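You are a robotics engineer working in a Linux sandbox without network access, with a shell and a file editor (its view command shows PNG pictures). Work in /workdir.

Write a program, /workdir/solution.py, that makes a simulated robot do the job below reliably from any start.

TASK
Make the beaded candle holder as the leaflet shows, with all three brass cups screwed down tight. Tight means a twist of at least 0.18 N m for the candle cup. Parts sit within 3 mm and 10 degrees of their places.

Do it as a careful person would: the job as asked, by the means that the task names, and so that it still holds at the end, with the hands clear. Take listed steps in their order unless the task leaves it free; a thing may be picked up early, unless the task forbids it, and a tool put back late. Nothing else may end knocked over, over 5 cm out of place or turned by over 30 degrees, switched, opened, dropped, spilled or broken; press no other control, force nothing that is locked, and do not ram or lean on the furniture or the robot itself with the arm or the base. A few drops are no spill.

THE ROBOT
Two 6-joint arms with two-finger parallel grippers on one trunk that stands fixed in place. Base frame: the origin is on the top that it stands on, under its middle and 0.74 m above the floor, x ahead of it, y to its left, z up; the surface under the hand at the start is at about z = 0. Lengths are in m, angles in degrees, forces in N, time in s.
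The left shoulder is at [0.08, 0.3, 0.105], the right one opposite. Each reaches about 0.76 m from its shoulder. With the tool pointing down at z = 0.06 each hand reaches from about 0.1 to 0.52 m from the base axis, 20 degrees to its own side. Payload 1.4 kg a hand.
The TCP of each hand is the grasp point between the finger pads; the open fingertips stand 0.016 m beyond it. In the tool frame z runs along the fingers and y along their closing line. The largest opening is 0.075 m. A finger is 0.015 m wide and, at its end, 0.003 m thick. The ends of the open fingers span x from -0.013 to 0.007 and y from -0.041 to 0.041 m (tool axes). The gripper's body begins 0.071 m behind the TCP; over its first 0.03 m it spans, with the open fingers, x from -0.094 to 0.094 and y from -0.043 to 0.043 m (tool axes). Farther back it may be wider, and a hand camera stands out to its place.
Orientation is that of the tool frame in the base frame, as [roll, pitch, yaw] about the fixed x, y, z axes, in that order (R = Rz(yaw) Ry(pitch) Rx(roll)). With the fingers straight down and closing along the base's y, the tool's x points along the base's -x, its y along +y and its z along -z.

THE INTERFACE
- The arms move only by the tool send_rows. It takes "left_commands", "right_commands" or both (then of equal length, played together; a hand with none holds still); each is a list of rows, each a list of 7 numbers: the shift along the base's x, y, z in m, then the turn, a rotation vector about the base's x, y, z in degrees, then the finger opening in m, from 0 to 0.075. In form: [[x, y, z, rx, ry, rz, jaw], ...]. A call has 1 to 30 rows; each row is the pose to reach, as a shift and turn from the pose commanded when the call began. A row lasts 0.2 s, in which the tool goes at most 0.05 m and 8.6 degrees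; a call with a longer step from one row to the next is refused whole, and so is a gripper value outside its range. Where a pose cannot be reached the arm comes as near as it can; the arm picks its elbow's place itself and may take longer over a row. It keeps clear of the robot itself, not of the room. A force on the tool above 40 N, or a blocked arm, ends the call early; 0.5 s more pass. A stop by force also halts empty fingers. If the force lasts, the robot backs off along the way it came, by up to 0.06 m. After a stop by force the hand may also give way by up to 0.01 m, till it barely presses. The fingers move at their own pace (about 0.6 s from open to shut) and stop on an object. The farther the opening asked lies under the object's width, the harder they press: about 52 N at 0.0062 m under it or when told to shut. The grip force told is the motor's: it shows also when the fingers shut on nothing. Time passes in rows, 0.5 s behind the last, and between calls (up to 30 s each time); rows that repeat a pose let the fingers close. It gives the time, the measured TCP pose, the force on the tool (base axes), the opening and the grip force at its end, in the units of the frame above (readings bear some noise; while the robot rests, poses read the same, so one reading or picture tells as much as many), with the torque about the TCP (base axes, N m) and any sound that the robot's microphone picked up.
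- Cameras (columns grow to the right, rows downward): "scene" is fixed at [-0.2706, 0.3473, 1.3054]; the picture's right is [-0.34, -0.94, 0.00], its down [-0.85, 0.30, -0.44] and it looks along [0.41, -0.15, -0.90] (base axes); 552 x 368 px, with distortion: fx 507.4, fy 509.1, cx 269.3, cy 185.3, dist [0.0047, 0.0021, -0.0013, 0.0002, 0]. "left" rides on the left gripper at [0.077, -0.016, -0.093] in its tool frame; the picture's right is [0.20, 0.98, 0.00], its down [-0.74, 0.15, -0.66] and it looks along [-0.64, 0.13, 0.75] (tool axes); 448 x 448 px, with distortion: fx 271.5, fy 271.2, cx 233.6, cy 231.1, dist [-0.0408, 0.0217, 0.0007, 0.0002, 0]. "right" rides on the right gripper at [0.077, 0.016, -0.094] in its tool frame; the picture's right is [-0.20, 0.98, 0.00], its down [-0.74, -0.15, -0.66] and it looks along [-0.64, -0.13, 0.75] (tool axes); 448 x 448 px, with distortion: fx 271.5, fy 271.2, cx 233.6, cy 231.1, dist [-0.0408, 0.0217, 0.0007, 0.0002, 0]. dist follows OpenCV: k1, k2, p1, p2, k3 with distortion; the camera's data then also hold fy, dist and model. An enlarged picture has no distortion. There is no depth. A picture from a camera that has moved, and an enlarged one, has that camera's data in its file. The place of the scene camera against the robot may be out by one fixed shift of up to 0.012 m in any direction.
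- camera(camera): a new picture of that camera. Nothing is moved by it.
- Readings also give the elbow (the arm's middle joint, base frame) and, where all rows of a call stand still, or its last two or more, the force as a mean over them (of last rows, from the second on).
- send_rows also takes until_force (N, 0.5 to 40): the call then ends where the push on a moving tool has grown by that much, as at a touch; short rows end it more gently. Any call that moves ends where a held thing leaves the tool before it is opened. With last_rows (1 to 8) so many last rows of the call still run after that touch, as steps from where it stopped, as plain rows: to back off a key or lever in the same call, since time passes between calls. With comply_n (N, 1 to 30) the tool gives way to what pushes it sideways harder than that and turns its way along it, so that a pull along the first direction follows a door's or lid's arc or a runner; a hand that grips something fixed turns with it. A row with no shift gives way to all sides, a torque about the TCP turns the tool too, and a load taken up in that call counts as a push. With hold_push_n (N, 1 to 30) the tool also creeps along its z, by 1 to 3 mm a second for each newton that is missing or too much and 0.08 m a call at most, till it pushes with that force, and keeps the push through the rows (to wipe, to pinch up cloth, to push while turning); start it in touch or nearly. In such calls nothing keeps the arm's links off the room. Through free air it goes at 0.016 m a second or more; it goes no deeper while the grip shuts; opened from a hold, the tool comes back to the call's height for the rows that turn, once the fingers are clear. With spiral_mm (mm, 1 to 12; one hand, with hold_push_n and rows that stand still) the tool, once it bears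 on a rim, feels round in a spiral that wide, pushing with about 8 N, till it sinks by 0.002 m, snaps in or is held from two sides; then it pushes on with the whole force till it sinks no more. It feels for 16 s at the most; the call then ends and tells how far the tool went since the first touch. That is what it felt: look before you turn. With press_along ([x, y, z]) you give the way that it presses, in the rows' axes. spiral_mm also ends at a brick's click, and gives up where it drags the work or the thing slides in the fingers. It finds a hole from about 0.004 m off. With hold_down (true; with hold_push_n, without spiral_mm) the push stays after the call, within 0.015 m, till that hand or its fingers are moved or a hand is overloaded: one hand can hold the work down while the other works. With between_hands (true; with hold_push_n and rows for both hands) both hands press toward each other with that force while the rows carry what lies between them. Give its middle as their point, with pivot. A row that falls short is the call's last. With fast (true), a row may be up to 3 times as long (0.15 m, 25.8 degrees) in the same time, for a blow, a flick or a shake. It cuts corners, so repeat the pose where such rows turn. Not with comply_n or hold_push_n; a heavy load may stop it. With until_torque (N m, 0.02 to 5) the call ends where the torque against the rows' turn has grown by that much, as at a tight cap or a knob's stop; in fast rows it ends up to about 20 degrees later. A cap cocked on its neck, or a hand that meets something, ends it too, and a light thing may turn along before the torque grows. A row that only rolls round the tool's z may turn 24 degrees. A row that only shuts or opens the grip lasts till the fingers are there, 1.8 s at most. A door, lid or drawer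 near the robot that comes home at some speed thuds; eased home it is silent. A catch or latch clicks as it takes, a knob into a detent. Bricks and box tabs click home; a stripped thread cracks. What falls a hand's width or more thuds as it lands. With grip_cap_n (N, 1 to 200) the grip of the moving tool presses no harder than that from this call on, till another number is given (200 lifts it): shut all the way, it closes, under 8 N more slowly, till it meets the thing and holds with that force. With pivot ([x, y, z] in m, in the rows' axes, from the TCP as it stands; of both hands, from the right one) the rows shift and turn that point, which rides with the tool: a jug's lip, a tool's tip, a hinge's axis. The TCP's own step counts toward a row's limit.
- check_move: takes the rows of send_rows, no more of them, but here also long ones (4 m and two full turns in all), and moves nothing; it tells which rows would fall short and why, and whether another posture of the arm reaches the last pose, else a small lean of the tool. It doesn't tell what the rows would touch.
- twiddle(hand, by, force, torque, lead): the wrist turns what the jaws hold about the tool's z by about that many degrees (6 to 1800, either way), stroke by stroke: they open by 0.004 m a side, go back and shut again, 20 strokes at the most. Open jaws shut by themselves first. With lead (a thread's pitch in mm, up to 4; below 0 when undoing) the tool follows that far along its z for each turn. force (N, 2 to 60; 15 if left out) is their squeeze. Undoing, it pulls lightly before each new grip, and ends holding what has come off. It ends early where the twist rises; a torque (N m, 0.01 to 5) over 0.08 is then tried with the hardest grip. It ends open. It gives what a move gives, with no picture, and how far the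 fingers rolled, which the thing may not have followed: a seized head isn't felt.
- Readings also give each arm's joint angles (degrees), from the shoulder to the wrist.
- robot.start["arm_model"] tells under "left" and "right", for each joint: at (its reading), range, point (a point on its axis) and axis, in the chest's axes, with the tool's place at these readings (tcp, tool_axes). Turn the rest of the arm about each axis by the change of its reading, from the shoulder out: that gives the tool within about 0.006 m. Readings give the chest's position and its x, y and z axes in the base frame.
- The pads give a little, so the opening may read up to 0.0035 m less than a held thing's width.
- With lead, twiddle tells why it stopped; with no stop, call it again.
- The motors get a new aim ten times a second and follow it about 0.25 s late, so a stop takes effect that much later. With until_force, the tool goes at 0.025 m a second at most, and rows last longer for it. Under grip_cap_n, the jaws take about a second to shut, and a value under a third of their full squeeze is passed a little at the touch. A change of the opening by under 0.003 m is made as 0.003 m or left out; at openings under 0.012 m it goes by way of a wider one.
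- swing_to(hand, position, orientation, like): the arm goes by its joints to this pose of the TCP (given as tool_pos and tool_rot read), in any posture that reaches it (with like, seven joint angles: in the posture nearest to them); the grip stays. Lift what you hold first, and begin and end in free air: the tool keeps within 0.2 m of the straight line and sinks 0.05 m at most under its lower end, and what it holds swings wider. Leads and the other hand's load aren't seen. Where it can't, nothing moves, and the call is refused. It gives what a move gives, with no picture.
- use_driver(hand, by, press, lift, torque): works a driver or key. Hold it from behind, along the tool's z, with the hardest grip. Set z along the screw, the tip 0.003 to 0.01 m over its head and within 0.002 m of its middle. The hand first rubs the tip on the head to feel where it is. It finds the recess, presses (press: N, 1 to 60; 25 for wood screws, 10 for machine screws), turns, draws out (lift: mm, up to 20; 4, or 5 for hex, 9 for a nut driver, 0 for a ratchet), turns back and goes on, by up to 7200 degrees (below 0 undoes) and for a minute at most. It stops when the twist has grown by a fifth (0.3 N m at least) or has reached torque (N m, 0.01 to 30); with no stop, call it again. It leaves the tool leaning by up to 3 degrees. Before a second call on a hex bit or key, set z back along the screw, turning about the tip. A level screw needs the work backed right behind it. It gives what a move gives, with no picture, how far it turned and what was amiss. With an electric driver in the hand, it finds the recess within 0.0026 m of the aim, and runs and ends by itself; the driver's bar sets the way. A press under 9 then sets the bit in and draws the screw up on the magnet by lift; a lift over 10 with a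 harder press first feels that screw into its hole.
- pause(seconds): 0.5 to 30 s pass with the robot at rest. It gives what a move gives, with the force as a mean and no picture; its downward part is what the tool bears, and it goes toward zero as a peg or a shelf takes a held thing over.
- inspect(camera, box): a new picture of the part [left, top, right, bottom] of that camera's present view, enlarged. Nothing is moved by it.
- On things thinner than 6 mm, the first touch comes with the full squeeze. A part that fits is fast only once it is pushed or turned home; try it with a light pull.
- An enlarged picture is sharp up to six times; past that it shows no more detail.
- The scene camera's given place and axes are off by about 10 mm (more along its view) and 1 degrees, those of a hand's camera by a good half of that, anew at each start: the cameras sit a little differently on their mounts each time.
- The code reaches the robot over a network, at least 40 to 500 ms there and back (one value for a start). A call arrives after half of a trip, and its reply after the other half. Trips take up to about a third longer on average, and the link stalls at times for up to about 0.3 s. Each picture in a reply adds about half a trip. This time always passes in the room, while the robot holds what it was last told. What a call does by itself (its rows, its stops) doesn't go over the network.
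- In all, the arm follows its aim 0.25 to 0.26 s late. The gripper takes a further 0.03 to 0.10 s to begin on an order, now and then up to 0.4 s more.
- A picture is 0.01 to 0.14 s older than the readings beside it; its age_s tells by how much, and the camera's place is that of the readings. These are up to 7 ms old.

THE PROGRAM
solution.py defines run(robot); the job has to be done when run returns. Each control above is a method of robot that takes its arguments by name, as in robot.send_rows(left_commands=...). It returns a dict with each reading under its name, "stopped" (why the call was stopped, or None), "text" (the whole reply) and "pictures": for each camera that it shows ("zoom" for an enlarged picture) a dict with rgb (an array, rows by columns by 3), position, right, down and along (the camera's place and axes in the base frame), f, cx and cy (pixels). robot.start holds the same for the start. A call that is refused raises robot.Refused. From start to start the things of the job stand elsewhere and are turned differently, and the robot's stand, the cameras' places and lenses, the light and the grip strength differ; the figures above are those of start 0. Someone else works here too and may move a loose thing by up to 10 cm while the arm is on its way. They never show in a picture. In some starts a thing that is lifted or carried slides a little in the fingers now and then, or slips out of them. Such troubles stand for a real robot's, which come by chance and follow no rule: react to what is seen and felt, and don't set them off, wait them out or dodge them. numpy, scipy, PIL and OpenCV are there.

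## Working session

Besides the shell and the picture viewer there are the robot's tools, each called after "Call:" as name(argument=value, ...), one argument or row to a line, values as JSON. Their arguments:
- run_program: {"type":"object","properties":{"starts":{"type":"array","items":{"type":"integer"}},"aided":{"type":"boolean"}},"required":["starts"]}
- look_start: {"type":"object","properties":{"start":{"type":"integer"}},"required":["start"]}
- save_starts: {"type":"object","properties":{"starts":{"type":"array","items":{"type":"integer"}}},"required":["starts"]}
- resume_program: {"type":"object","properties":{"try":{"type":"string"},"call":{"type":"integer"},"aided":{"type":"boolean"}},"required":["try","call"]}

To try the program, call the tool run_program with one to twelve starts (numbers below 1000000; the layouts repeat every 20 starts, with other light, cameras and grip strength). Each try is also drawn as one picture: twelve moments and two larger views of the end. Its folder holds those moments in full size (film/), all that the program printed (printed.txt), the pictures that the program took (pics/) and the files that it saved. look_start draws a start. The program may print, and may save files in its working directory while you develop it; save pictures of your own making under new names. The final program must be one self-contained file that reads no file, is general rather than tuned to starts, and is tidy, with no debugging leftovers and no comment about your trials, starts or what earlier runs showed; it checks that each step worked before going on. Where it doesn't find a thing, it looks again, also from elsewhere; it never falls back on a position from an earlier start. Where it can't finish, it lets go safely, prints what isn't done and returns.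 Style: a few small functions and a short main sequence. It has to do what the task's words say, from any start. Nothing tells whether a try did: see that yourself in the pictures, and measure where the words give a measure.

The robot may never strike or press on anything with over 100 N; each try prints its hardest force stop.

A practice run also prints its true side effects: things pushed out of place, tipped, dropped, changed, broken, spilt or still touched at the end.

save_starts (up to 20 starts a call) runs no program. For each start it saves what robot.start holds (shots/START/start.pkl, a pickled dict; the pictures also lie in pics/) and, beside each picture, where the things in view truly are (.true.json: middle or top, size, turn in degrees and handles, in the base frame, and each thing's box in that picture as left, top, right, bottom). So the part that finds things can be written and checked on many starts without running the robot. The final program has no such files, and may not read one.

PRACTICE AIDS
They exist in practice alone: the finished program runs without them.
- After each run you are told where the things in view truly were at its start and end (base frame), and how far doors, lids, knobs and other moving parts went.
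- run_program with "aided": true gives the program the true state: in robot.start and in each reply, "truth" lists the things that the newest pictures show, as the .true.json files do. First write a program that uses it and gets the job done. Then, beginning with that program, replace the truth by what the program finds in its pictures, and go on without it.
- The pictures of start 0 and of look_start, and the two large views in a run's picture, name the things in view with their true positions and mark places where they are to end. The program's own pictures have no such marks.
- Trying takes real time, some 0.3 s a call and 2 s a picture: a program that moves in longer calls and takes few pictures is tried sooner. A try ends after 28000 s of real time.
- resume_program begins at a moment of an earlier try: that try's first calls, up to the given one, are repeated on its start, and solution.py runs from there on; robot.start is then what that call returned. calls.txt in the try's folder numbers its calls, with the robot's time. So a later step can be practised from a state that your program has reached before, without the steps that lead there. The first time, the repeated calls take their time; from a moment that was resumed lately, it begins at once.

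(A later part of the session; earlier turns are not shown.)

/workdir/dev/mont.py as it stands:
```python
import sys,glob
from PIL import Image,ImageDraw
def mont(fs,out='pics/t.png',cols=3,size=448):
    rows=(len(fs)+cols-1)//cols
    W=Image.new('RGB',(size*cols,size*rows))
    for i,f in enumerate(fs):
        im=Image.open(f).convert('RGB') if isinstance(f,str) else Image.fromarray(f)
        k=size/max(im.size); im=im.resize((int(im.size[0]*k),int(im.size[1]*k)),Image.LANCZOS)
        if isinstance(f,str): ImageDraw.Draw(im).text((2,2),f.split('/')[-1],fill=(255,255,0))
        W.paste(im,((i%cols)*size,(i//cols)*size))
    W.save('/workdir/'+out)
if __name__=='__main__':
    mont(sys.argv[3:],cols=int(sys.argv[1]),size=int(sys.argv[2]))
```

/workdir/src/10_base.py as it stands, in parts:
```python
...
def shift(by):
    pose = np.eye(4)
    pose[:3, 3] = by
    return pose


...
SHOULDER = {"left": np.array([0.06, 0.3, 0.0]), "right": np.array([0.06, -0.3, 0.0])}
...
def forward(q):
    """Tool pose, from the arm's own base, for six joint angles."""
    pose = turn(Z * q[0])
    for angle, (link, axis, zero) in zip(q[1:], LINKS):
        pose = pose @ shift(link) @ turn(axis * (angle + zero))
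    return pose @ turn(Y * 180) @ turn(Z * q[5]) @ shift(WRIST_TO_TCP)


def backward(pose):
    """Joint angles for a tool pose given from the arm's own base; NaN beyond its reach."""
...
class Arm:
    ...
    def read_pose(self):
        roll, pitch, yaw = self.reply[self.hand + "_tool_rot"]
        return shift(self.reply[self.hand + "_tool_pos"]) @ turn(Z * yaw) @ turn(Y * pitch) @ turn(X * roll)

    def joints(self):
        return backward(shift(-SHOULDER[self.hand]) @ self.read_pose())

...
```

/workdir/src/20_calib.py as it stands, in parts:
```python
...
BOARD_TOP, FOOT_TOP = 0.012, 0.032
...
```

```bash
cd /workdir && ls . src dev runs && cat src/10_base.py
```

```text
.:
dev
pics
runs
shots
solution.py
src
start0

dev:
e1.py
e2.py
e3.py
e4.py
kin.py
lib.py
mont.py
off.py
t1.py
t10.py
t2.py
t3.py
t4.py
t5.py
t6.py
t7.py
t8.py
t9.py

runs:
002_start1
003_start1
004_start3
005_start12
005_start4
006_start1
007_start1
008_start0
008_start13
008_start9
009_start0
009_start13
009_start9

src:
10_base.py
20_calib.py
"""Makes the beaded candle holder: threads ten beads onto three rods and screws on three cups.

Lengths are in m, angles in degrees. A pose is a 4 x 4 matrix.
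"""
import itertools

import cv2
import numpy as np
from scipy.optimize import least_squares

X, Y, Z = np.eye(3)


class Trouble(Exception):
    """A step did not work."""


# ---------------------------------------------------------------- geometry

def unit(v):
    return v / (np.linalg.norm(v, axis=-1, keepdims=True) + 1e-12)


def turn(degrees):
    """Pose that turns by a rotation vector."""
    pose = np.eye(4)
    pose[:3, :3] = cv2.Rodrigues(np.radians(np.asarray(degrees, float)))[0]
    return pose


def shift(by):
    pose = np.eye(4)
    pose[:3, 3] = by
    return pose


def rotation_vector(pose):
    return np.degrees(cv2.Rodrigues(np.ascontiguousarray(pose[:3, :3]))[0].ravel())


def apply(pose, points):
    return np.asarray(points) @ pose[:3, :3].T + pose[:3, 3]


def inverse(pose):
    return np.linalg.inv(pose)


def bearing(v):
    return np.degrees(np.arctan2(v[1], v[0]))


def angle_between(a, b):
    return np.degrees(np.arccos(np.clip(unit(a) @ unit(b), -1, 1)))


def gap(a, b):
    """Distance between the origins of two poses."""
    return np.linalg.norm(a[:3, 3] - b[:3, 3])


def between(a, b, share):
    """Pose part of the way from a to b."""
    pose = turn(rotation_vector(b @ inverse(a)) * share) @ a
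    pose[:3, 3] = a[:3, 3] + (b[:3, 3] - a[:3, 3]) * share
    return pose


def attitude(heading, lean):
    """Fingers down, then leaning ahead by lean, the camera behind them."""
    return turn(Z * heading) @ turn(Y * (180 - lean))


# ---------------------------------------------------------------- kinematics

SHOULDER = {"left": np.array([0.06, 0.3, 0.0]), "right": np.array([0.06, -0.3, 0.0])}
LINKS = [((0.02, 0, 0.105), Y, 0), ((0, 0, 0.264), Y, -90), ((0.245, 0, 0.06), Y, -90), ((0, 0, -0.074), X, 0)]
WRIST_TO_TCP = np.array([0.044, 0, 0.1662])
JOINT_RANGE = np.array([[-140, 140], [-88, 118], [2, 175], [-88, 88], [-88, 88], [-118, 118]])


def forward(q):
    """Tool pose, from the arm's own base, for six joint angles."""
    pose = turn(Z * q[0])
    for angle, (link, axis, zero) in zip(q[1:], LINKS):
        pose = pose @ shift(link) @ turn(axis * (angle + zero))
    return pose @ turn(Y * 180) @ turn(Z * q[5]) @ shift(WRIST_TO_TCP)


def backward(pose):
    """Joint angles for a tool pose given from the arm's own base; NaN beyond its reach."""
    wrist = apply(pose, -WRIST_TO_TCP)
    swing = bearing(wrist)
    local = turn(Z * -swing) @ pose
    side = np.degrees(np.arcsin(np.clip(local[1, 2], -1, 1)))
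    lean = np.arctan2(local[0, 2], -local[2, 2])
    rest = inverse(turn(Y * -np.degrees(lean)) @ turn(X * side) @ turn(Y * 180)) @ local
    out = np.hypot(*wrist[:2]) - 0.02 - 0.074 * np.sin(lean)
    up = wrist[2] - 0.105 + 0.074 * np.cos(lean)
    a, b, c = 0.264, np.hypot(0.245, 0.06), np.hypot(out, up)
    if not 0.05 < c < a + b - 0.002:
        return np.full(6, np.nan)
    shoulder = np.degrees(np.arctan2(out, up) - np.arccos((a * a + c * c - b * b) / (2 * a * c)))
    elbow = 180 - np.degrees(np.arccos((a * a + b * b - c * c) / (2 * a * b)) - np.arctan2(0.06, 0.245))
    return np.array([swing, shoulder, elbow, 180 - shoulder - elbow - np.degrees(lean), side, bearing(rest[:2, 0])])


def joint_room(q):
    """Degrees left to the nearest joint limit."""
    room = np.minimum(q - JOINT_RANGE[:, 0], JOINT_RANGE[:, 1] - q).min()
    return -90.0 if np.isnan(room) else room


# ---------------------------------------------------------------- pictures

class View:
    """A picture from a hand camera, with the arm's posture at that moment."""

    def __init__(self, arm, picture):
        self.arm, self.q, self.opening = arm, arm.joints(), arm.opening()
        self.rgb = picture["rgb"].astype(np.float32)
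        self.focal = np.array([picture["f"], picture.get("fy", picture["f"])])
        self.middle = np.array([picture["cx"], picture["cy"]])
        self.dist = np.array(picture.get("dist", np.zeros(5)), float)
        given = shift(picture["position"])
        given[:3, :3] = np.column_stack([picture["right"], picture["down"], picture["along"]])
        self.given_mount = inverse(arm.read_pose()) @ given

    def mount(self):
        """The camera's pose on the tool."""
        return shift(self.arm.error[11:14]) @ self.given_mount @ turn(self.arm.error[14:17])

    def tool(self):
        return self.arm.pose_at(self.q)

    def camera(self):
        return self.tool() @ self.mount()

    def project(self, points, camera=None):
        """Pixels of points; those outside the lens's field land far off the picture."""
        local = apply(inverse(self.camera() if camera is None else camera), points)
        xy = np.clip(local[..., :2] / np.maximum(local[..., 2:], 1e-4), -3, 3)
        k1, k2, p1, p2, _ = self.dist
        r2 = (xy ** 2).sum(-1, keepdims=True)
        xy = xy * (1 + k1 * r2 + k2 * r2 ** 2 + 2 * (xy @ [p2, p1])[..., None]) + r2 * [p2, p1]
        return xy * self.focal + self.middle

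    def ray(self, pixel):
        lens = np.array([[self.focal[0], 0, self.middle[0]], [0, self.focal[1], self.middle[1]], [0, 0, 1]])
        xy = cv2.undistortPoints(np.array([[pixel]], float), lens, self.dist).ravel()
        return self.camera()[:3, :3] @ unit(np.append(xy, 1))

    def on_level(self, pixel, height):
        """Where the ray through a pixel meets a level plane."""
        eye, ray = self.camera()[:3, 3], self.ray(pixel)
        return eye + ray * (height - eye[2]) / min(ray[2], -1e-3)

    def open_sight(self, margin=0.002):
        """Mask of the pixels that the hand itself does not hide."""
        mask = np.ones(self.rgb.shape[:2], np.uint8)
        for piece in hand_outline(self.opening, margin):
            cv2.fillConvexPoly(mask, cv2.convexHull(self.project(piece, self.mount()).astype(np.int32)), 0)
        return cv2.erode(mask, np.ones((7, 7)), borderValue=0).astype(np.float32)


def sample(image, pixels):
    """Values of an image at an array of pixel positions; 0 outside."""
    grid = np.asarray(pixels, np.float32).reshape(len(pixels), -1, 2)
    values = cv2.remap(image, grid[..., 0], grid[..., 1], cv2.INTER_LINEAR)
    return values.reshape(np.shape(pixels)[:-1] + image.shape[2:])


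def blur(image, sigma):
    return cv2.GaussianBlur(image, (0, 0), sigma)


def tint(view, weights):
    """A colour difference relative to the brightness."""
    rgb = blur(view.rgb, 0.8)
    return (rgb @ np.float32(weights)) / (rgb.mean(2) + 10)


GREEN, YELLOW = (-0.5, 1, -0.5), (0.7, 0.3, -1)

# Cross sections of a finger: z, least x, thickness.
FINGER = [(0.016, -0.005, 0.003), (-0.005, -0.025, 0.008), (-0.03, -0.046, 0.019), (-0.048, -0.094, 0.04),
          (-0.062, -0.098, 0.04)]
FINGER_EDGE = 0.007


def hand_outline(opening, margin):
    """Corner points of convex pieces that make up the fingers and the palm, in the tool frame."""
    pieces = [np.array(list(itertools.product((-0.098, 0.01), (-0.07, 0.07), (-0.058, -0.09))))]
    for side, pair in itertools.product((-1, 1), zip(FINGER, FINGER[1:])):
        pieces.append(np.array([(x, side * (opening / 2 + y), z + margin) for z, least, thick in pair
                                for x in (least - margin, FINGER_EDGE + margin) for y in (-margin, thick + margin)]))
    return pieces


# ---------------------------------------------------------------- an arm

WIDE = 0.075


class Arm:
    """One arm, driven in true poses. Its error holds the joint offsets (6), the shift (3) and tilt (2)
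    of its base, and the shift (3) and turn (3) of the camera on its mount."""

    def __init__(self, robot, hand):
        self.robot, self.hand, self.reply = robot, hand, robot.start
        self.error = np.zeros(17)
        self.jaw = min(self.opening(), WIDE)

    def opening(self):
        return self.reply[self.hand + "_opening"]

    def force(self):
        return np.array(self.reply[self.hand + "_wrist_force"])

    def read_pose(self):
        roll, pitch, yaw = self.reply[self.hand + "_tool_rot"]
        return shift(self.reply[self.hand + "_tool_pos"]) @ turn(Z * yaw) @ turn(Y * pitch) @ turn(X * roll)

    def joints(self):
        return backward(shift(-SHOULDER[self.hand]) @ self.read_pose())

    def base(self):
        return shift(SHOULDER[self.hand] + self.error[6:9]) @ turn([*self.error[9:11], 0])

    def pose_at(self, q):
        return self.base() @ forward(q + self.error[:6])

    def joints_for(self, pose):
        return backward(inverse(self.base()) @ pose) - self.error[:6]

    def pose(self):
        return self.pose_at(self.joints())

    def look(self, box=None):
        if box is None:
            return View(self, self.robot.camera(camera=self.hand)["pictures"][self.hand])
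        return View(self, self.robot.inspect(camera=self.hand, box=box)["pictures"]["zoom"])

    def send(self, rows, **options):
        self.reply = self.robot.send_rows(**{self.hand + "_commands": np.asarray(rows).tolist()}, **options)
        return self.reply["stopped"]

    def play(self, postures, **options):
        """Goes through postures, one a row. Tells why it was stopped, if it was."""
        origin = self.read_pose()
        for first in range(0, len(postures), 20):
            poses = [shift(SHOULDER[self.hand]) @ forward(q) for q in postures[first:first + 20]]
            rows = [[*(pose - origin)[:3, 3], *rotation_vector(pose @ inverse(origin)), self.jaw] for pose in poses]
            stopped = self.send(rows, **options)
            if stopped:
                return stopped
            origin = poses[-1]

    def steps(self, start, goal, stride):
        a, b = self.pose_at(start), self.pose_at(goal)
        count = max(gap(a, b) / stride, np.linalg.norm(rotation_vector(b @ inverse(a))) / 6,
                    abs(goal - start).max() / 6, 1)
        return np.linspace(0, 1, int(np.ceil(count)) + 1)[1:]

    def line(self, start, pose, stride=0.015):
        """Postures along a straight line from the posture start."""
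        goal = self.joints_for(pose)
        if joint_room(goal) < -5:
            return [goal]
        return [self.joints_for(between(self.pose_at(start), pose, s)) for s in self.steps(start, goal, stride)]

    def arc(self, start, goal, stride=0.025):
        """Postures that turn all joints evenly."""
        return [start + (goal - start) * s for s in self.steps(start, goal, stride)]

    def glide(self, pose, stride=0.015, **options):
        postures = self.line(self.joints(), pose, stride)
        if min(map(joint_room, postures)) < -1:
            raise Trouble("a pose is out of reach")
        return self.play(postures + postures[-1:], **options)

    def settle(self, pose, within=0.0006, tries=5):
        """Goes to a pose and takes out what friction and sag leave over."""
        for _ in range(tries):
            if gap(self.pose(), pose) < within and abs(rotation_vector(pose @ inverse(self.pose()))).max() < 0.5:
                break
            self.glide(pose)

    def set_jaw(self, jaw, force=200):
        self.jaw = jaw
        self.send([[0, 0, 0, 0, 0, 0, jaw]] * 4, grip_cap_n=force)

    def polar(self, swing, reach, height, lean, twist=0):
        """Pose by its direction and distance from the arm's base."""
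        return self.base() @ turn(Z * swing) @ shift([reach, 0, height]) @ attitude(twist, lean)
```

```bash
cd /workdir && cat src/20_calib.py && cat dev/e4.py && cat dev/off.py
```

```text
# ---------------------------------------------------------------- the foot, and calibrating on it

BOARD_TOP, FOOT_TOP = 0.012, 0.032
FOOT_HALF, FELT_HALF, BOARD_HALF = np.array([0.0375, 0.13]), np.array([0.127, 0.307]), np.array([0.13, 0.31])
RODS = np.array([[0, 0.09, 0.095], [0, 0, 0.116], [0, -0.09, 0.161]])  # tips: short, middle, long
ROD_RADIUS = 0.003
FINGERTIP = np.array([0.0065, 0.0012, 0.0155])  # the corner that is uppermost in the hand's picture
ERROR_SPREAD = np.array([1, 1, 1.5, 4, 1.5, 4, 0.02, 0.02, 0.01, 1, 1, 0.007, 0.007, 0.007, 0.6, 0.6, 0.6])


def level_pose(place):
    """Pose of something flat on the table, from its x, y and turn."""
    return shift([place[0], place[1], 0]) @ turn(Z * place[2])


def rectangle(half, height, spacing):
    """Points round a rectangle, their outward directions and their distance from the nearest corner."""
    points, outward = [], []
    for axis, side in itertools.product((0, 1), (-1, 1)):
        for along in np.arange(-half[1 - axis] + 0.006, half[1 - axis] - 0.005, spacing):
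            points.append(np.roll([side * half[axis], along], axis).tolist() + [height])
            outward.append(side * np.eye(3)[axis])
    return np.array(points), np.array(outward)


def across(view, camera, points, along, toward):
    """Pixels of points on edges that run along given directions, and the edges' normals in the picture."""
    pixels = view.project(points, camera)
    normals = unit(view.project(points + along * 1e-3, camera) - pixels)[:, ::-1] * [-1, 1]
    side = ((view.project(points + toward * 1e-3, camera) - pixels) * normals).sum(1)
    return pixels, normals * np.where(side < 0, -1, 1)[:, None]


def profile(image, pixels, normals, offsets):
    """An image's values at offsets along each normal."""
    return sample(image, pixels[:, None] + normals[:, None] * np.atleast_2d(offsets)[..., None])


def colour_step(view, pixels, normals, width=2.0):
    """How far along each normal the colour is halfway from one side's to the other's."""
    colours = profile(view.rgb, pixels, normals, np.linspace(-width, width, 17))
    before, after = colours[:, :3].mean(1, keepdims=True), colours[:, -3:].mean(1, keepdims=True)
    share = ((colours - before) * (after - before)).sum(2) / (((after - before) ** 2).sum(2) + 1e-6)
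    return (0.5 - np.clip(share, -0.2, 1.2).mean(1)) * 2.125 * width


class Marks:
    """Points of a thing (in its own frame) and the lines in a picture on which they were found."""

    def __init__(self, view, points, pixels, normals, found):
        self.view, self.points, self.pixels, self.normals = view, points[found], pixels[found], normals[found]

    def misfit(self, pose, camera):
        return ((self.view.project(apply(pose, self.points), camera) - self.pixels) * self.normals).sum(1)


def best_offsets(score, offsets, least):
    best = score.argmax(1)
    return offsets[best, None], (score.max(1) > least) & (best > 0) & (best < len(offsets) - 1)


def felt_marks(view, pose, points, to_felt, reach):
    """Finds where the green felt begins along the given edges."""
    to_felt = to_felt @ pose[:3, :3].T
    pixels, normals = across(view, view.camera(), apply(pose, points), np.cross(Z, to_felt), to_felt)
    offsets, green = np.arange(-reach, reach + 0.1, 0.25), tint(view, GREEN)
    rise = profile(green, pixels, normals, offsets + 1.5) - profile(green, pixels, normals, offsets - 1.5)
    offset, found = best_offsets(rise * (profile(green, pixels, normals, offsets + 3) > 0.05), offsets, 0.04)
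    pixels = pixels + normals * offset
    pixels += normals * colour_step(view, pixels, normals)[:, None]
    return Marks(view, points, pixels, normals, found & (sample(view.open_sight(), pixels) > 0.99))


def foot_marks(view, pose, reach):
    points, outward = rectangle(FOOT_HALF, FOOT_TOP - 0.0005, 0.006)
    facing = ((apply(inverse(pose), view.camera()[:3, 3]) - points) * outward).sum(1) > 0
    points[facing, 2] = BOARD_TOP
    return felt_marks(view, pose, points, outward, reach)


def board_marks(view, pose, reach):
    points, outward = rectangle(FELT_HALF, BOARD_TOP, 0.015)
    return felt_marks(view, pose, points, -outward, reach)


def rod_marks(view, pose, reach, covered=(FOOT_TOP,) * 3):
    """Finds the middle of the rods above the heights up to which they are covered."""
    points = np.array([[x, y, z] for (x, y, tip), low in zip(RODS, covered)
                       for z in np.arange(tip - 0.002, low + 0.002, -0.003)]).reshape(-1, 3)
    world, camera = apply(pose, points), view.camera()
    pixels, normals = across(view, camera, world, Z, camera[:3, 0])
    half = np.linalg.norm(view.project(world + unit(np.cross(Z, world - camera[:3, 3])) * ROD_RADIUS) - pixels, axis=1)
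    half, offsets, yellow = half[:, None], np.arange(-reach, reach + 0.1, 0.25), tint(view, YELLOW)
    sides = [profile(yellow, pixels, normals * s, s * offsets + half - 1.2)
             - profile(yellow, pixels, normals * s, s * offsets + half + 1.2) for s in (-1, 1)]
    offset, found = best_offsets(sides[0] + sides[1] - abs(sides[0] - sides[1]) / 2, offsets, 0.25)
    pixels = pixels + normals * offset
    pixels += normals * sum(colour_step(view, pixels + s * normals * half, normals, 1.6) for s in (-1, 1))[:, None] / 2
    return Marks(view, points, pixels, normals, found & (sample(view.open_sight(), pixels) > 0.99))


CELL = 0.002
PLAN = np.stack(np.meshgrid(np.arange(0.0, 0.7, CELL), np.arange(-0.45, 0.75, CELL), indexing="ij"), -1)


def spot_foot(views, turns=range(-12, 13, 3), near=None, within=0.05):
    """Rough place of the foot: a gap of its size in the felt, seen from above."""
    total, count = 0, 1e-3
    for view in views:
        pixels = view.project(np.dstack([PLAN, np.full(PLAN.shape[:2], (BOARD_TOP + FOOT_TOP) / 2)]))
        seen = sample(view.open_sight(0.008), pixels)
        total, count = total + seen * np.clip(sample(tint(view, GREEN), pixels) / 0.04 - 1.3, -1, 1), count + seen
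    felt, best = np.float32(total / count), (0, None)
    grid = np.stack(np.meshgrid(*[np.arange(-85, 86) * CELL] * 2, indexing="ij"), -1)
    for angle in turns:
        beyond = (abs(grid @ turn(Z * angle)[:2, :2]) - FOOT_HALF).max(-1)
        inside, around = beyond < 0, (beyond > 0.004) & (beyond < 0.03)
        score = cv2.filter2D(felt, -1, np.float32(around / around.sum() - inside / inside.sum()))
        if near is not None:
            score *= np.linalg.norm(PLAN - near[:2], axis=-1) < within
        cell = np.unravel_index(score.argmax(), score.shape)
        best = max(best, (score[cell], [*PLAN[cell], angle]), key=lambda entry: entry[0])
    return np.array(best[1]) if best[0] > 1.0 else None


def fingertip_marks(arm):
    """Opens the fingers in steps and finds their tips as what is darker than in the other pictures."""
    views = []
    for jaw in (0.016, 0.045, WIDE):
        arm.set_jaw(jaw)
        views.append(arm.look([120, 110, 350, 340]))
    return fingertips_in(views)


def fingertips_in(views):
    greys = [blur(view.rgb.mean(2), 0.8) for view in views]
    behind, found = np.max(greys, axis=0), []
    for view, grey in zip(views, greys):
        dark = cv2.morphologyEx(np.uint8(grey < 0.78 * behind), cv2.MORPH_OPEN, np.ones((3, 3)))
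        points = (FINGERTIP + Y * view.opening / 2) * [[1, -1, 1], [1, 1, 1]]
        guess = view.project(points, view.mount())
        upward = unit(view.project(points.mean(0) + Z * 0.002, view.mount()) - guess.mean(0))
        count, labels, stats, _ = cv2.connectedComponentsWithStats(dark)
        tips = []
        for label in (n for n in range(1, count) if stats[n, cv2.CC_STAT_AREA] > 300):
            pixels = np.argwhere(labels == label)[:, ::-1]
            height = pixels @ upward
            tips.append(pixels[height > height.max() - 2.5].mean(0) + upward)
        pairs = [np.array(pair) for pair in itertools.permutations(tips, 2)
                 if np.linalg.norm(pair[1] - pair[0] - guess[1] + guess[0]) < 0.15 * np.ptp(guess[:, 0]) + 3]
        if pairs:
            found.append((view, points, min(pairs, key=lambda pair: np.linalg.norm(pair - guess))))
    return found


def robust_fit(misfit, start, spread, tolerance, begin=None, steps=6):
    """Least squares that discounts stray marks and keeps each value near its start by its spread."""
    x, unit_step = (start if begin is None else begin) - start, np.eye(len(start)) * 1e-3
    x = x / spread
    for _ in range(steps):
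        here = misfit(start + x * spread)
        slope = np.column_stack([(misfit(start + (x + d) * spread) - here) / 1e-3 for d in unit_step])
        weight = 1 / (tolerance ** 2 + here ** 2)
        change = np.linalg.solve(slope.T @ (slope * weight[:, None]) + np.eye(len(x)), -slope.T @ (weight * here) - x)
        x += change
        if abs(change).max() < 1e-3:
            break
    return start + x * spread


def calibrate(arms, views, tips, foot):
    """Fits the errors of the arms, and the places of the foot and the board, to all the pictures."""
    def unpack(values):
        for arm, error in zip(arms, values[6:].reshape(-1, 17)):
            arm.error = error
        return level_pose(values[:3]), level_pose(values[:3] + values[3:6])

    def misfit(values, marks):
        poses = unpack(values)
        parts = [3 * (view.project(points, view.mount()) - pixels).ravel() for view, points, pixels in tips]
        for view, things in marks:
            camera = view.camera()
            parts += [found.misfit(poses[which], camera) for which, found in things]
        return np.concatenate(parts)

    start = np.concatenate([foot, np.zeros(3 + 17 * len(arms))])
    spread = np.concatenate([[0.1, 0.1, 10, 0.01, 0.01, 2], *[ERROR_SPREAD] * len(arms)])
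    values = robust_fit(lambda v: misfit(v, []), start, spread, 5)
    marks = [(view, [(0, rough_foot_marks(view, foot))]) for view in views]
    for tolerance, reach in ((12, 12), (8, 7), (4, 4), (2, 2.5), (1.5, 0)):
        values = robust_fit(lambda v: misfit(v, marks), start, spread, tolerance, begin=values)
        foot_pose, board_pose = unpack(values)
        if reach:
            marks = [(view, [(0, foot_marks(view, foot_pose, reach)), (0, rod_marks(view, foot_pose, reach)),
                             (1, board_marks(view, board_pose, reach))]) for view in views]
    left = misfit(values, marks)
    return foot_pose, board_pose, len(left), np.median(abs(left))


def rough_foot_marks(view, foot):
    """Marks on the foot's outline, wherever near the given place this one picture shows it."""
    place = spot_foot([view], near=foot, within=0.07)
    points, outward = rectangle(FOOT_HALF, FOOT_TOP, 0.02)
    pose = level_pose(foot if place is None else place)
    outward = outward @ pose[:3, :3].T
    pixels, normals = across(view, view.camera(), apply(pose, points), np.cross(Z, outward), outward)
    return Marks(view, points, pixels, normals, (sample(view.open_sight(), pixels) > 0.99) & (place is not None))


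import pickle
def run(robot):
    arms=[Arm(robot,h) for h in SHOULDER]
    D={}
    for a in arms:
        p=a.pose();s=bearing(p[:3,3]-SHOULDER[a.hand])
        a.glide(a.polar(s,np.hypot(*(p[:2,3]-SHOULDER[a.hand][:2]))-.01,0.2,22))
        a.play(a.arc(a.joints(),a.joints_for(a.polar(s,.2,.24,20))))
    def go(a,pose):
        P=a.arc(a.joints(),a.joints_for(pose));r=a.play(P+P[-1:]*2)
        if r or 'reach' in a.reply['text']: print(r,[l for l in a.reply['text'].split('\n') if 'reach' in l])
    S={'left':[(45,.2,.24,20),(10,.2,.24,20),(-25,.2,.24,20),(-55,.2,.24,20),(-70,.15,.16,0),(-35,.15,.16,0),(0,.15,.16,0),(35,.15,.16,0),(70,.15,.16,0)],
       'right':[(10,.2,.24,20),(40,.2,.24,20),(65,.2,.24,20),(85,.15,.16,0),(55,.15,.16,0),(20,.15,.16,0)]}
    for a in arms:
        D[a.hand]=V=[]
        for s in S[a.hand]:
            go(a,a.polar(*s));V.append(a.look())
        D[a.hand+'tips']=[t[0] for t in find_fingertips(a)[::2]]
        if a.hand=='left':
            foot=spot_foot(V);print(foot)
        sg=1 if a.hand=='left' else -1
        F=np.array([foot[0],foot[1],0.03]);d=F-SHOULDER[a.hand];dist=np.hypot(*d[:2])
        for ds,back,z,off in ((0,.09,.21,0),(-32,.05,.22,0),(32,.05,.22,0),(15,.14,.18,-20),(-15,.14,.18,20),(0,.03,.24,15)):
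            reach=np.clip(dist-back,.17,.36)
            p=a.polar(bearing(d)+ds,reach,z,0)[:3,3]
            head=bearing(F-p+unit(d)*.1)+off
            for lean in range(8,45,3):
                pose=shift(p)@attitude(head,lean);q=a.joints_for(pose)
                if joint_room(q)>3: go(a,pose);V.append(a.look());break
        go(a,a.polar(60 if sg>0 else 0,.2,.24,20))
    for a in arms: a.robot=None
    pickle.dump({k:[dict(v.__dict__,arm=v.arm.hand,rgb=v.rgb.astype('u1')) for v in V] for k,V in D.items()},open('views.pkl','wb'))
"""offline helpers: exec src, rebuild views"""
import glob,pickle,sys,time,json
sys.path.insert(0,'/workdir/dev')
from mont import mont
for f in sorted(glob.glob('/workdir/src/*.py')): exec(compile(open(f).read(),f,'exec'))
np.set_printoptions(precision=4,suppress=True,linewidth=170)
def mkarm(h,err=None):
    a=Arm.__new__(Arm);a.hand=h;a.error=np.zeros(17) if err is None else err;return a
def mkview(d,arms):
    v=View.__new__(View);v.__dict__.update(d);v.arm=arms[d['arm']];v.rgb=d['rgb'].astype('f4');return v
def dots(im,U,c=(255,0,0),k=1):
    for u in np.reshape(U,(-1,2)):
        if abs(u).max()<5e3: cv2.circle(im,(int(round(u[0]*16)),int(round(u[1]*16))),k*16,c,-1,cv2.LINE_AA,4)
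def truth(s):
    L={}
    for c in('scene','left','right'):
        for t in json.load(open(f'/workdir/shots/{s%20}/pics/000_{c}.true.json'))['things']: L[t['name'],tuple(t['centre'])]=t
    return list(L.values())
```

```bash
cd /workdir && cat dev/t10.py && cat dev/t9.py && cat dev/mont.py && ls runs/009_start0 runs/004_start3/pics | head -80 && cat shots/0/pics/000_scene.true.json | head -c 2500
```

```text
from off import *
import t5
S=[]
for run in ('009_start0','009_start9','009_start13'):
    D=pickle.load(open(f'runs/{run}/views.pkl','rb'));err,fp,bp=pickle.load(open(f'runs/{run}/cal.pkl','rb'))
    arms={h:mkarm(h,err[h]) for h in SHOULDER}
    for h in arms:
        V=[mkview(d,arms) for d in D[h]];prev=V[0].q[0]+(1 if h=='left' else -1);M=[]
        for v in V:
            v.dir=np.sign(v.q[0]-prev);prev=v.q[0]
            o,ax,p,R=t5.chain(h,v.q);v.tau=t5.torques(o,ax,p,R)
            eye=apply(inverse(fp),v.camera()[:3,3]);rows=[]
            for kind,pose,m in((0,fp,foot_marks(v,fp,3)),(1,fp,rod_marks(v,fp,3)),(2,bp,board_marks(v,bp,3))):
                for P,u,n in zip(m.points,m.pixels,m.normals):
                    half=FOOT_HALF if kind==0 else FELT_HALF
                    a=int(abs(abs(P[1])-half[1])<1e-5);out=np.eye(3)[a]*np.sign(P[a])
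                    if kind==1: out=Y*np.sign(P[1])
                    near=(eye-P)@out>0
                    rows.append([*P,*out,*u,*n,{0:0+near,1:2,2:3+near}[kind]])
            M.append(np.array(rows).reshape(-1,11)[::2])
        tips=[t for t in fingertips_in([mkview(d,arms) for d in D[h+'tips']]) if abs(t[0].project(t[1],t[0].mount())-t[2]).max()<40]
        S.append(dict(run=run,arm=arms[h],V=V,M=M,tips=tips,fp=fp))
names='fo_far fo_near rod fe_far fe_near zfo_far zfo_near zrod zfe_far zfe_near play t2 t3 t4 t5 tipx tipy tipz cx cy f px'.split()
def res1(s,x,g,kinds=False):
    a=s['arm'];a.error=x;out=[];K=[]
    for v,m in zip(s['V'],s['M']):
        if not len(m): continue
        q=v.q.copy();q[0]+=g[10]*v.dir;q[1:5]+=g[11:15]*(v.tau[1:5]-[4,3,.5,0])
        cam=a.pose_at(q)@v.mount();k=m[:,10].astype(int)
        P=m[:,:3]+m[:,3:6]*g[:5][k,None]*1e-3+Z*g[5:10][k,None]*1e-3
        u=v.project(apply(s['fp'],P),cam);u=(u-v.middle)*(1+g[20]*.01)+v.middle+g[18:20]
        out.append(((u-m[:,6:8])*m[:,8:10]).sum(1)+g[21]*(k!=2));K.append(k)
    if kinds: return np.concatenate(out),np.concatenate(K)
    for v,P,u in s['tips']: out.append(6*(v.project(P+g[15:18]*1e-3*np.array([[1,-1,1],[1,1,1]]),v.mount())-u).ravel())
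    return np.concatenate(out)
def solve(free):
    g=np.zeros(len(names));idx=[names.index(n) for n in free.split()];X0=[s['arm'].error.copy() for s in S];n=len(idx)
    for it in range(7):
        H=np.zeros((n+17*len(S),)*2);b=np.zeros(len(H))
        for i,(s,x) in enumerate(zip(S,X0)):
            r=res1(s,x,g);J=np.zeros((len(r),len(H)))
            for j,k in enumerate(idx): gg=g.copy();gg[k]+=1e-3;J[:,j]=(res1(s,x,gg)-r)/1e-3
            for j in range(17): xx=x.copy();xx[j]+=ERROR_SPREAD[j]*1e-3;J[:,n+17*i+j]=(res1(s,xx,g)-r)/1e-3
            w=1/(.7**2+r**2)/10;w[-4*len(s['tips']):]=1/(36+r[-4*len(s['tips']):]**2)*1;H+=J.T@(J*w[:,None]);b-=J.T@(w*r)
        pr=np.r_[g[idx],np.concatenate([x/ERROR_SPREAD for x in X0])]
        d=np.linalg.solve(H+np.eye(len(H)),b-pr);g[idx]+=d[:n]
        X0=[x+d[n+17*i:n+17*i+17]*ERROR_SPREAD for i,x in enumerate(X0)]
    print('==',{names[k]:round(float(g[k]),2) for k in idx})
    R=[res1(s,x,g,True) for s,x in zip(S,X0)]
    r=np.concatenate([a for a,b in R]);K=np.concatenate([b for a,b in R])
    print('   med',[round(float(np.median(abs(r[K==k]))),2) for k in range(5)],'per arm',[round(float(np.median(abs(a))),2) for a,b in R],'tips',[round(float(abs(res1(s,x,g)[-4*len(s['tips']):]).max()/6),1) for s,x in zip(S,X0)])
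    return X0
G='fo_far fo_near rod fe_far fe_near zfo_far zfo_near zfe_near '
for f in ('tipy',G+'tipy',G+'tipy play',G+'tipy play t2 t3 t4 t5',G+'tipy play t2 t3 t4 t5 tipx tipz px',G+'tipy play t2 t3 t4 t5 tipx tipz cx cy f px'): X0=solve(f)
for x in X0: print(x[:6].round(1),(x[6:9]*1e3).round(1),x[9:11].round(1),(x[11:14]*1e3).round(1),x[14:].round(1))
from off import *
ims=[]
for run in sys.argv[1:]:
    D=pickle.load(open(f'runs/{run}/views.pkl','rb'));arms={h:mkarm(h) for h in SHOULDER}
    V=[mkview(d,arms) for h in arms for d in D[h]]
    tips=[t for h in arms for t in fingertips_in([mkview(d,arms) for d in D[h+'tips']])]
    t0=time.time();foot=spot_foot(V[:9])
    fp,bp,n,m=calibrate(list(arms.values()),V,tips,foot)
    print(run,len(V),len(tips),'foot',fp[:2,3],bearing(fp[:,0]),'board',bp[:2,3],bearing(bp[:,0]),n,m,time.time()-t0)
    for a in arms.values(): print(a.hand,a.error[:6].round(1),(a.error[6:9]*1e3).round(1),a.error[9:11].round(1),(a.error[11:14]*1e3).round(1),a.error[14:].round(1))
    print([(v.project(p,v.mount())-u).round(1).ravel().tolist() for v,p,u in tips])
    pickle.dump(({h:a.error for h,a in arms.items()},fp,bp),open(f'runs/{run}/cal.pkl','wb'))
    for v in V[1::4]:
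        im=v.rgb.astype('u1');im[v.open_sight()<1,2]=160
        for pose,M in((fp,foot_marks(v,fp,3)),(fp,rod_marks(v,fp,3)),(bp,board_marks(v,bp,3))):
            dots(im,v.project(apply(pose,M.points)))
        ims.append(im)
mont(ims[:12],cols=4,size=400)
import sys,glob
from PIL import Image,ImageDraw
def mont(fs,out='pics/t.png',cols=3,size=448):
    rows=(len(fs)+cols-1)//cols
    W=Image.new('RGB',(size*cols,size*rows))
    for i,f in enumerate(fs):
        im=Image.open(f).convert('RGB') if isinstance(f,str) else Image.fromarray(f)
        k=size/max(im.size); im=im.resize((int(im.size[0]*k),int(im.size[1]*k)),Image.LANCZOS)
        if isinstance(f,str): ImageDraw.Draw(im).text((2,2),f.split('/')[-1],fill=(255,255,0))
        W.paste(im,((i%cols)*size,(i//cols)*size))
    W.save('/workdir/'+out)
if __name__=='__main__':
    mont(sys.argv[3:],cols=int(sys.argv[1]),size=int(sys.argv[2]))
runs/004_start3/pics:
000_left.json
000_left.png
000_right.json
000_right.png
000_scene.json
000_scene.png
006_left.json
006_left.png
007_scene.json
007_scene.png
012_right.json
012_right.png
075_left.json
075_left.png
076_zoom.json
076_zoom.png
077_zoom.json
077_zoom.png
078_zoom.json
078_zoom.png

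runs/009_start0:
cal.pkl
calls.txt
film
film.png
pics
printed.txt
solution.py
views.pkl
{"time_s": 0.0, "things": [{"name": "large bead", "centre": [0.399, -0.076, 0.029], "size": [0.038, 0.036, 0.033], "yaw": 160.0, "tilt": 0, "foot_top_z": [0.012, 0.045], "box": [320, 134, 333, 147]}, {"name": "small bead", "centre": [0.143, 0.377, 0.011], "size": [0.026, 0.024, 0.021], "yaw": 54.0, "tilt": 0, "foot_top_z": [0.0, 0.021], "box": [199, 269, 209, 279]}, {"name": "large bead", "centre": [0.237, 0.54, 0.017], "size": [0.038, 0.036, 0.033], "yaw": -95.0, "tilt": 0, "foot_top_z": [0.0, 0.033], "box": [127, 254, 142, 269]}, {"name": "disc bead", "centre": [0.381, 0.068, 0.02], "size": [0.036, 0.034, 0.016], "yaw": -86.0, "tilt": 0, "foot_top_z": [0.012, 0.028], "box": [277, 156, 289, 168]}, {"name": "round bead", "centre": [0.232, 0.053, 0.025], "size": [0.03, 0.029, 0.026], "yaw": -120.0, "tilt": 0, "foot_top_z": [0.012, 0.038], "box": [302, 199, 312, 209]}, {"name": "large bead", "centre": [0.114, -0.025, 0.017], "size": [0.038, 0.036, 0.033], "yaw": 179.0, "tilt": 0, "foot_top_z": [0.0, 0.033], "box": [343, 227, 357, 241]}, {"name": "round bead", "centre": [0.153, 0.03, 0.013], "size": [0.03, 0.029, 0.026], "yaw": -104.0, "tilt": 0, "foot_top_z": [0.0, 0.026], "box": [320, 223, 331, 233]}, {"name": "disc bead", "centre": [0.267, 0.385, 0.02], "size": [0.036, 0.034, 0.016], "yaw": 167.0, "tilt": 0, "foot_top_z": [0.012, 0.028], "box": [181, 226, 194, 238]}, {"name": "faceted bead", "centre": [0.197, 0.408, 0.024], "size": [0.03, 0.029, 0.024], "yaw": 139.0, "tilt": 0, "foot_top_z": [0.012, 0.036], "box": [181, 252, 192, 264]}, {"name": "small bead", "centre": [0.199, -0.166, 0.011], "size": [0.026, 0.024, 0.021], "yaw": -147.0, "tilt": 0, "foot_top_z": [0.0, 0.021], "box": [379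, 187, 388, 196]}, {"name": "candle cup", "centre": [0.157, 0.198, 0.019], "size": [0.043, 0.043, 0.036], "yaw": 54.0, "tilt": 46, "foot_top_z": [-0.015, 0.054], "box": [259, 238, 274, 253]}, {"name": "candle cup", "centre": [0.395, 0.36, 0.03], "size": [0.043, 0.043, 0.036], "yaw": -18.0, "tilt": 0, "foot_top_z": [0.012, 0.048], "box": [176, 180, 190, 195]}, {"name": "candle cup", "centre": [0.139, -0.104, 0.018], "size": [0.043, 0.043, 0.036], "yaw": -100.0, "tilt": 0, "foot_top_z": [0.0, 0.036], "box": [365, 209, 380, 224]}, {"name": "slate foot", "centre": [0.305, 0.185, 0.086], "size": [0.26, 0.075, 0.149], "yaw": -90.0, "tilt": 0, "foot_top_z": [0.012, 0.161], "box": [235, 162, 302, 216]}, {"name": "candle holder leaflet", "centre": [0.565, 0.222, 0.133], "size": [0.4
```

View /workdir/start0/pics/000_scene.png

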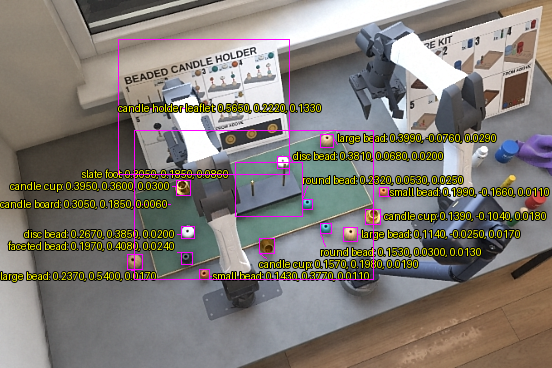

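```bash
cd /workdir && python - <<'E'
import re
p='src/10_base.py';s=open(p).read()
s=s.replace('''WIDE = 0.075
''','''WIDE = 0.075
SWING_PLAY = 0.11  # the first joint trails its motor by this much
''')
s=s.replace('''        self.error = np.zeros(17)
''','''        self.error, self.swing = np.zeros(17), 0.0
''')
s=s.replace('''        return backward(shift(-SHOULDER[self.hand]) @ self.read_pose())
''','''        q = backward(shift(-SHOULDER[self.hand]) @ self.read_pose())
        q[0] = self.swing = np.clip(self.swing, q[0] - SWING_PLAY, q[0] + SWING_PLAY)
        return q
''')
s=s.replace('''        origin = self.read_pose()
        for first''','''        origin = shift(SHOULDER[self.hand]) @ forward(self.joints())
        for first''')
open(p,'w').write(s)
p='src/20_calib.py';s=open(p).read()
s=s.replace('''FINGERTIP = np.array([0.0065, 0.0012, 0.0155])''','''FINGERTIP = np.array([0.006, 0.00165, 0.015])''')
s=s.replace('''    points[facing, 2] = BOARD_TOP
''','''    points[facing] += Z * (BOARD_TOP + 0.002 - FOOT_TOP) - outward[facing] * 0.0008
''')
s=s.replace("((12, 12), (8, 7), (4, 4), (2, 2.5), (1.5, 0))","((12, 12), (8, 7), (4, 4), (3, 2.5), (3, 0))")
open(p,'w').write(s)
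E
cat > dev/build.sh <<'E'
#!/bin/bash
# build.sh [extra files]: src/*.py + extras -> solution.py
cd /workdir; cat src/*.py "$@" > solution.py; python -m pyflakes solution.py 2>/dev/null | head; python -m py_compile solution.py
E
chmod +x dev/build.sh; python -m pyflakes --version; python dev/mont.py 5 300 $(for i in $(seq 0 19); do echo shots/$i/pics/000_left.png; done)
```

```text
python3.13: No module named pyflakes
```

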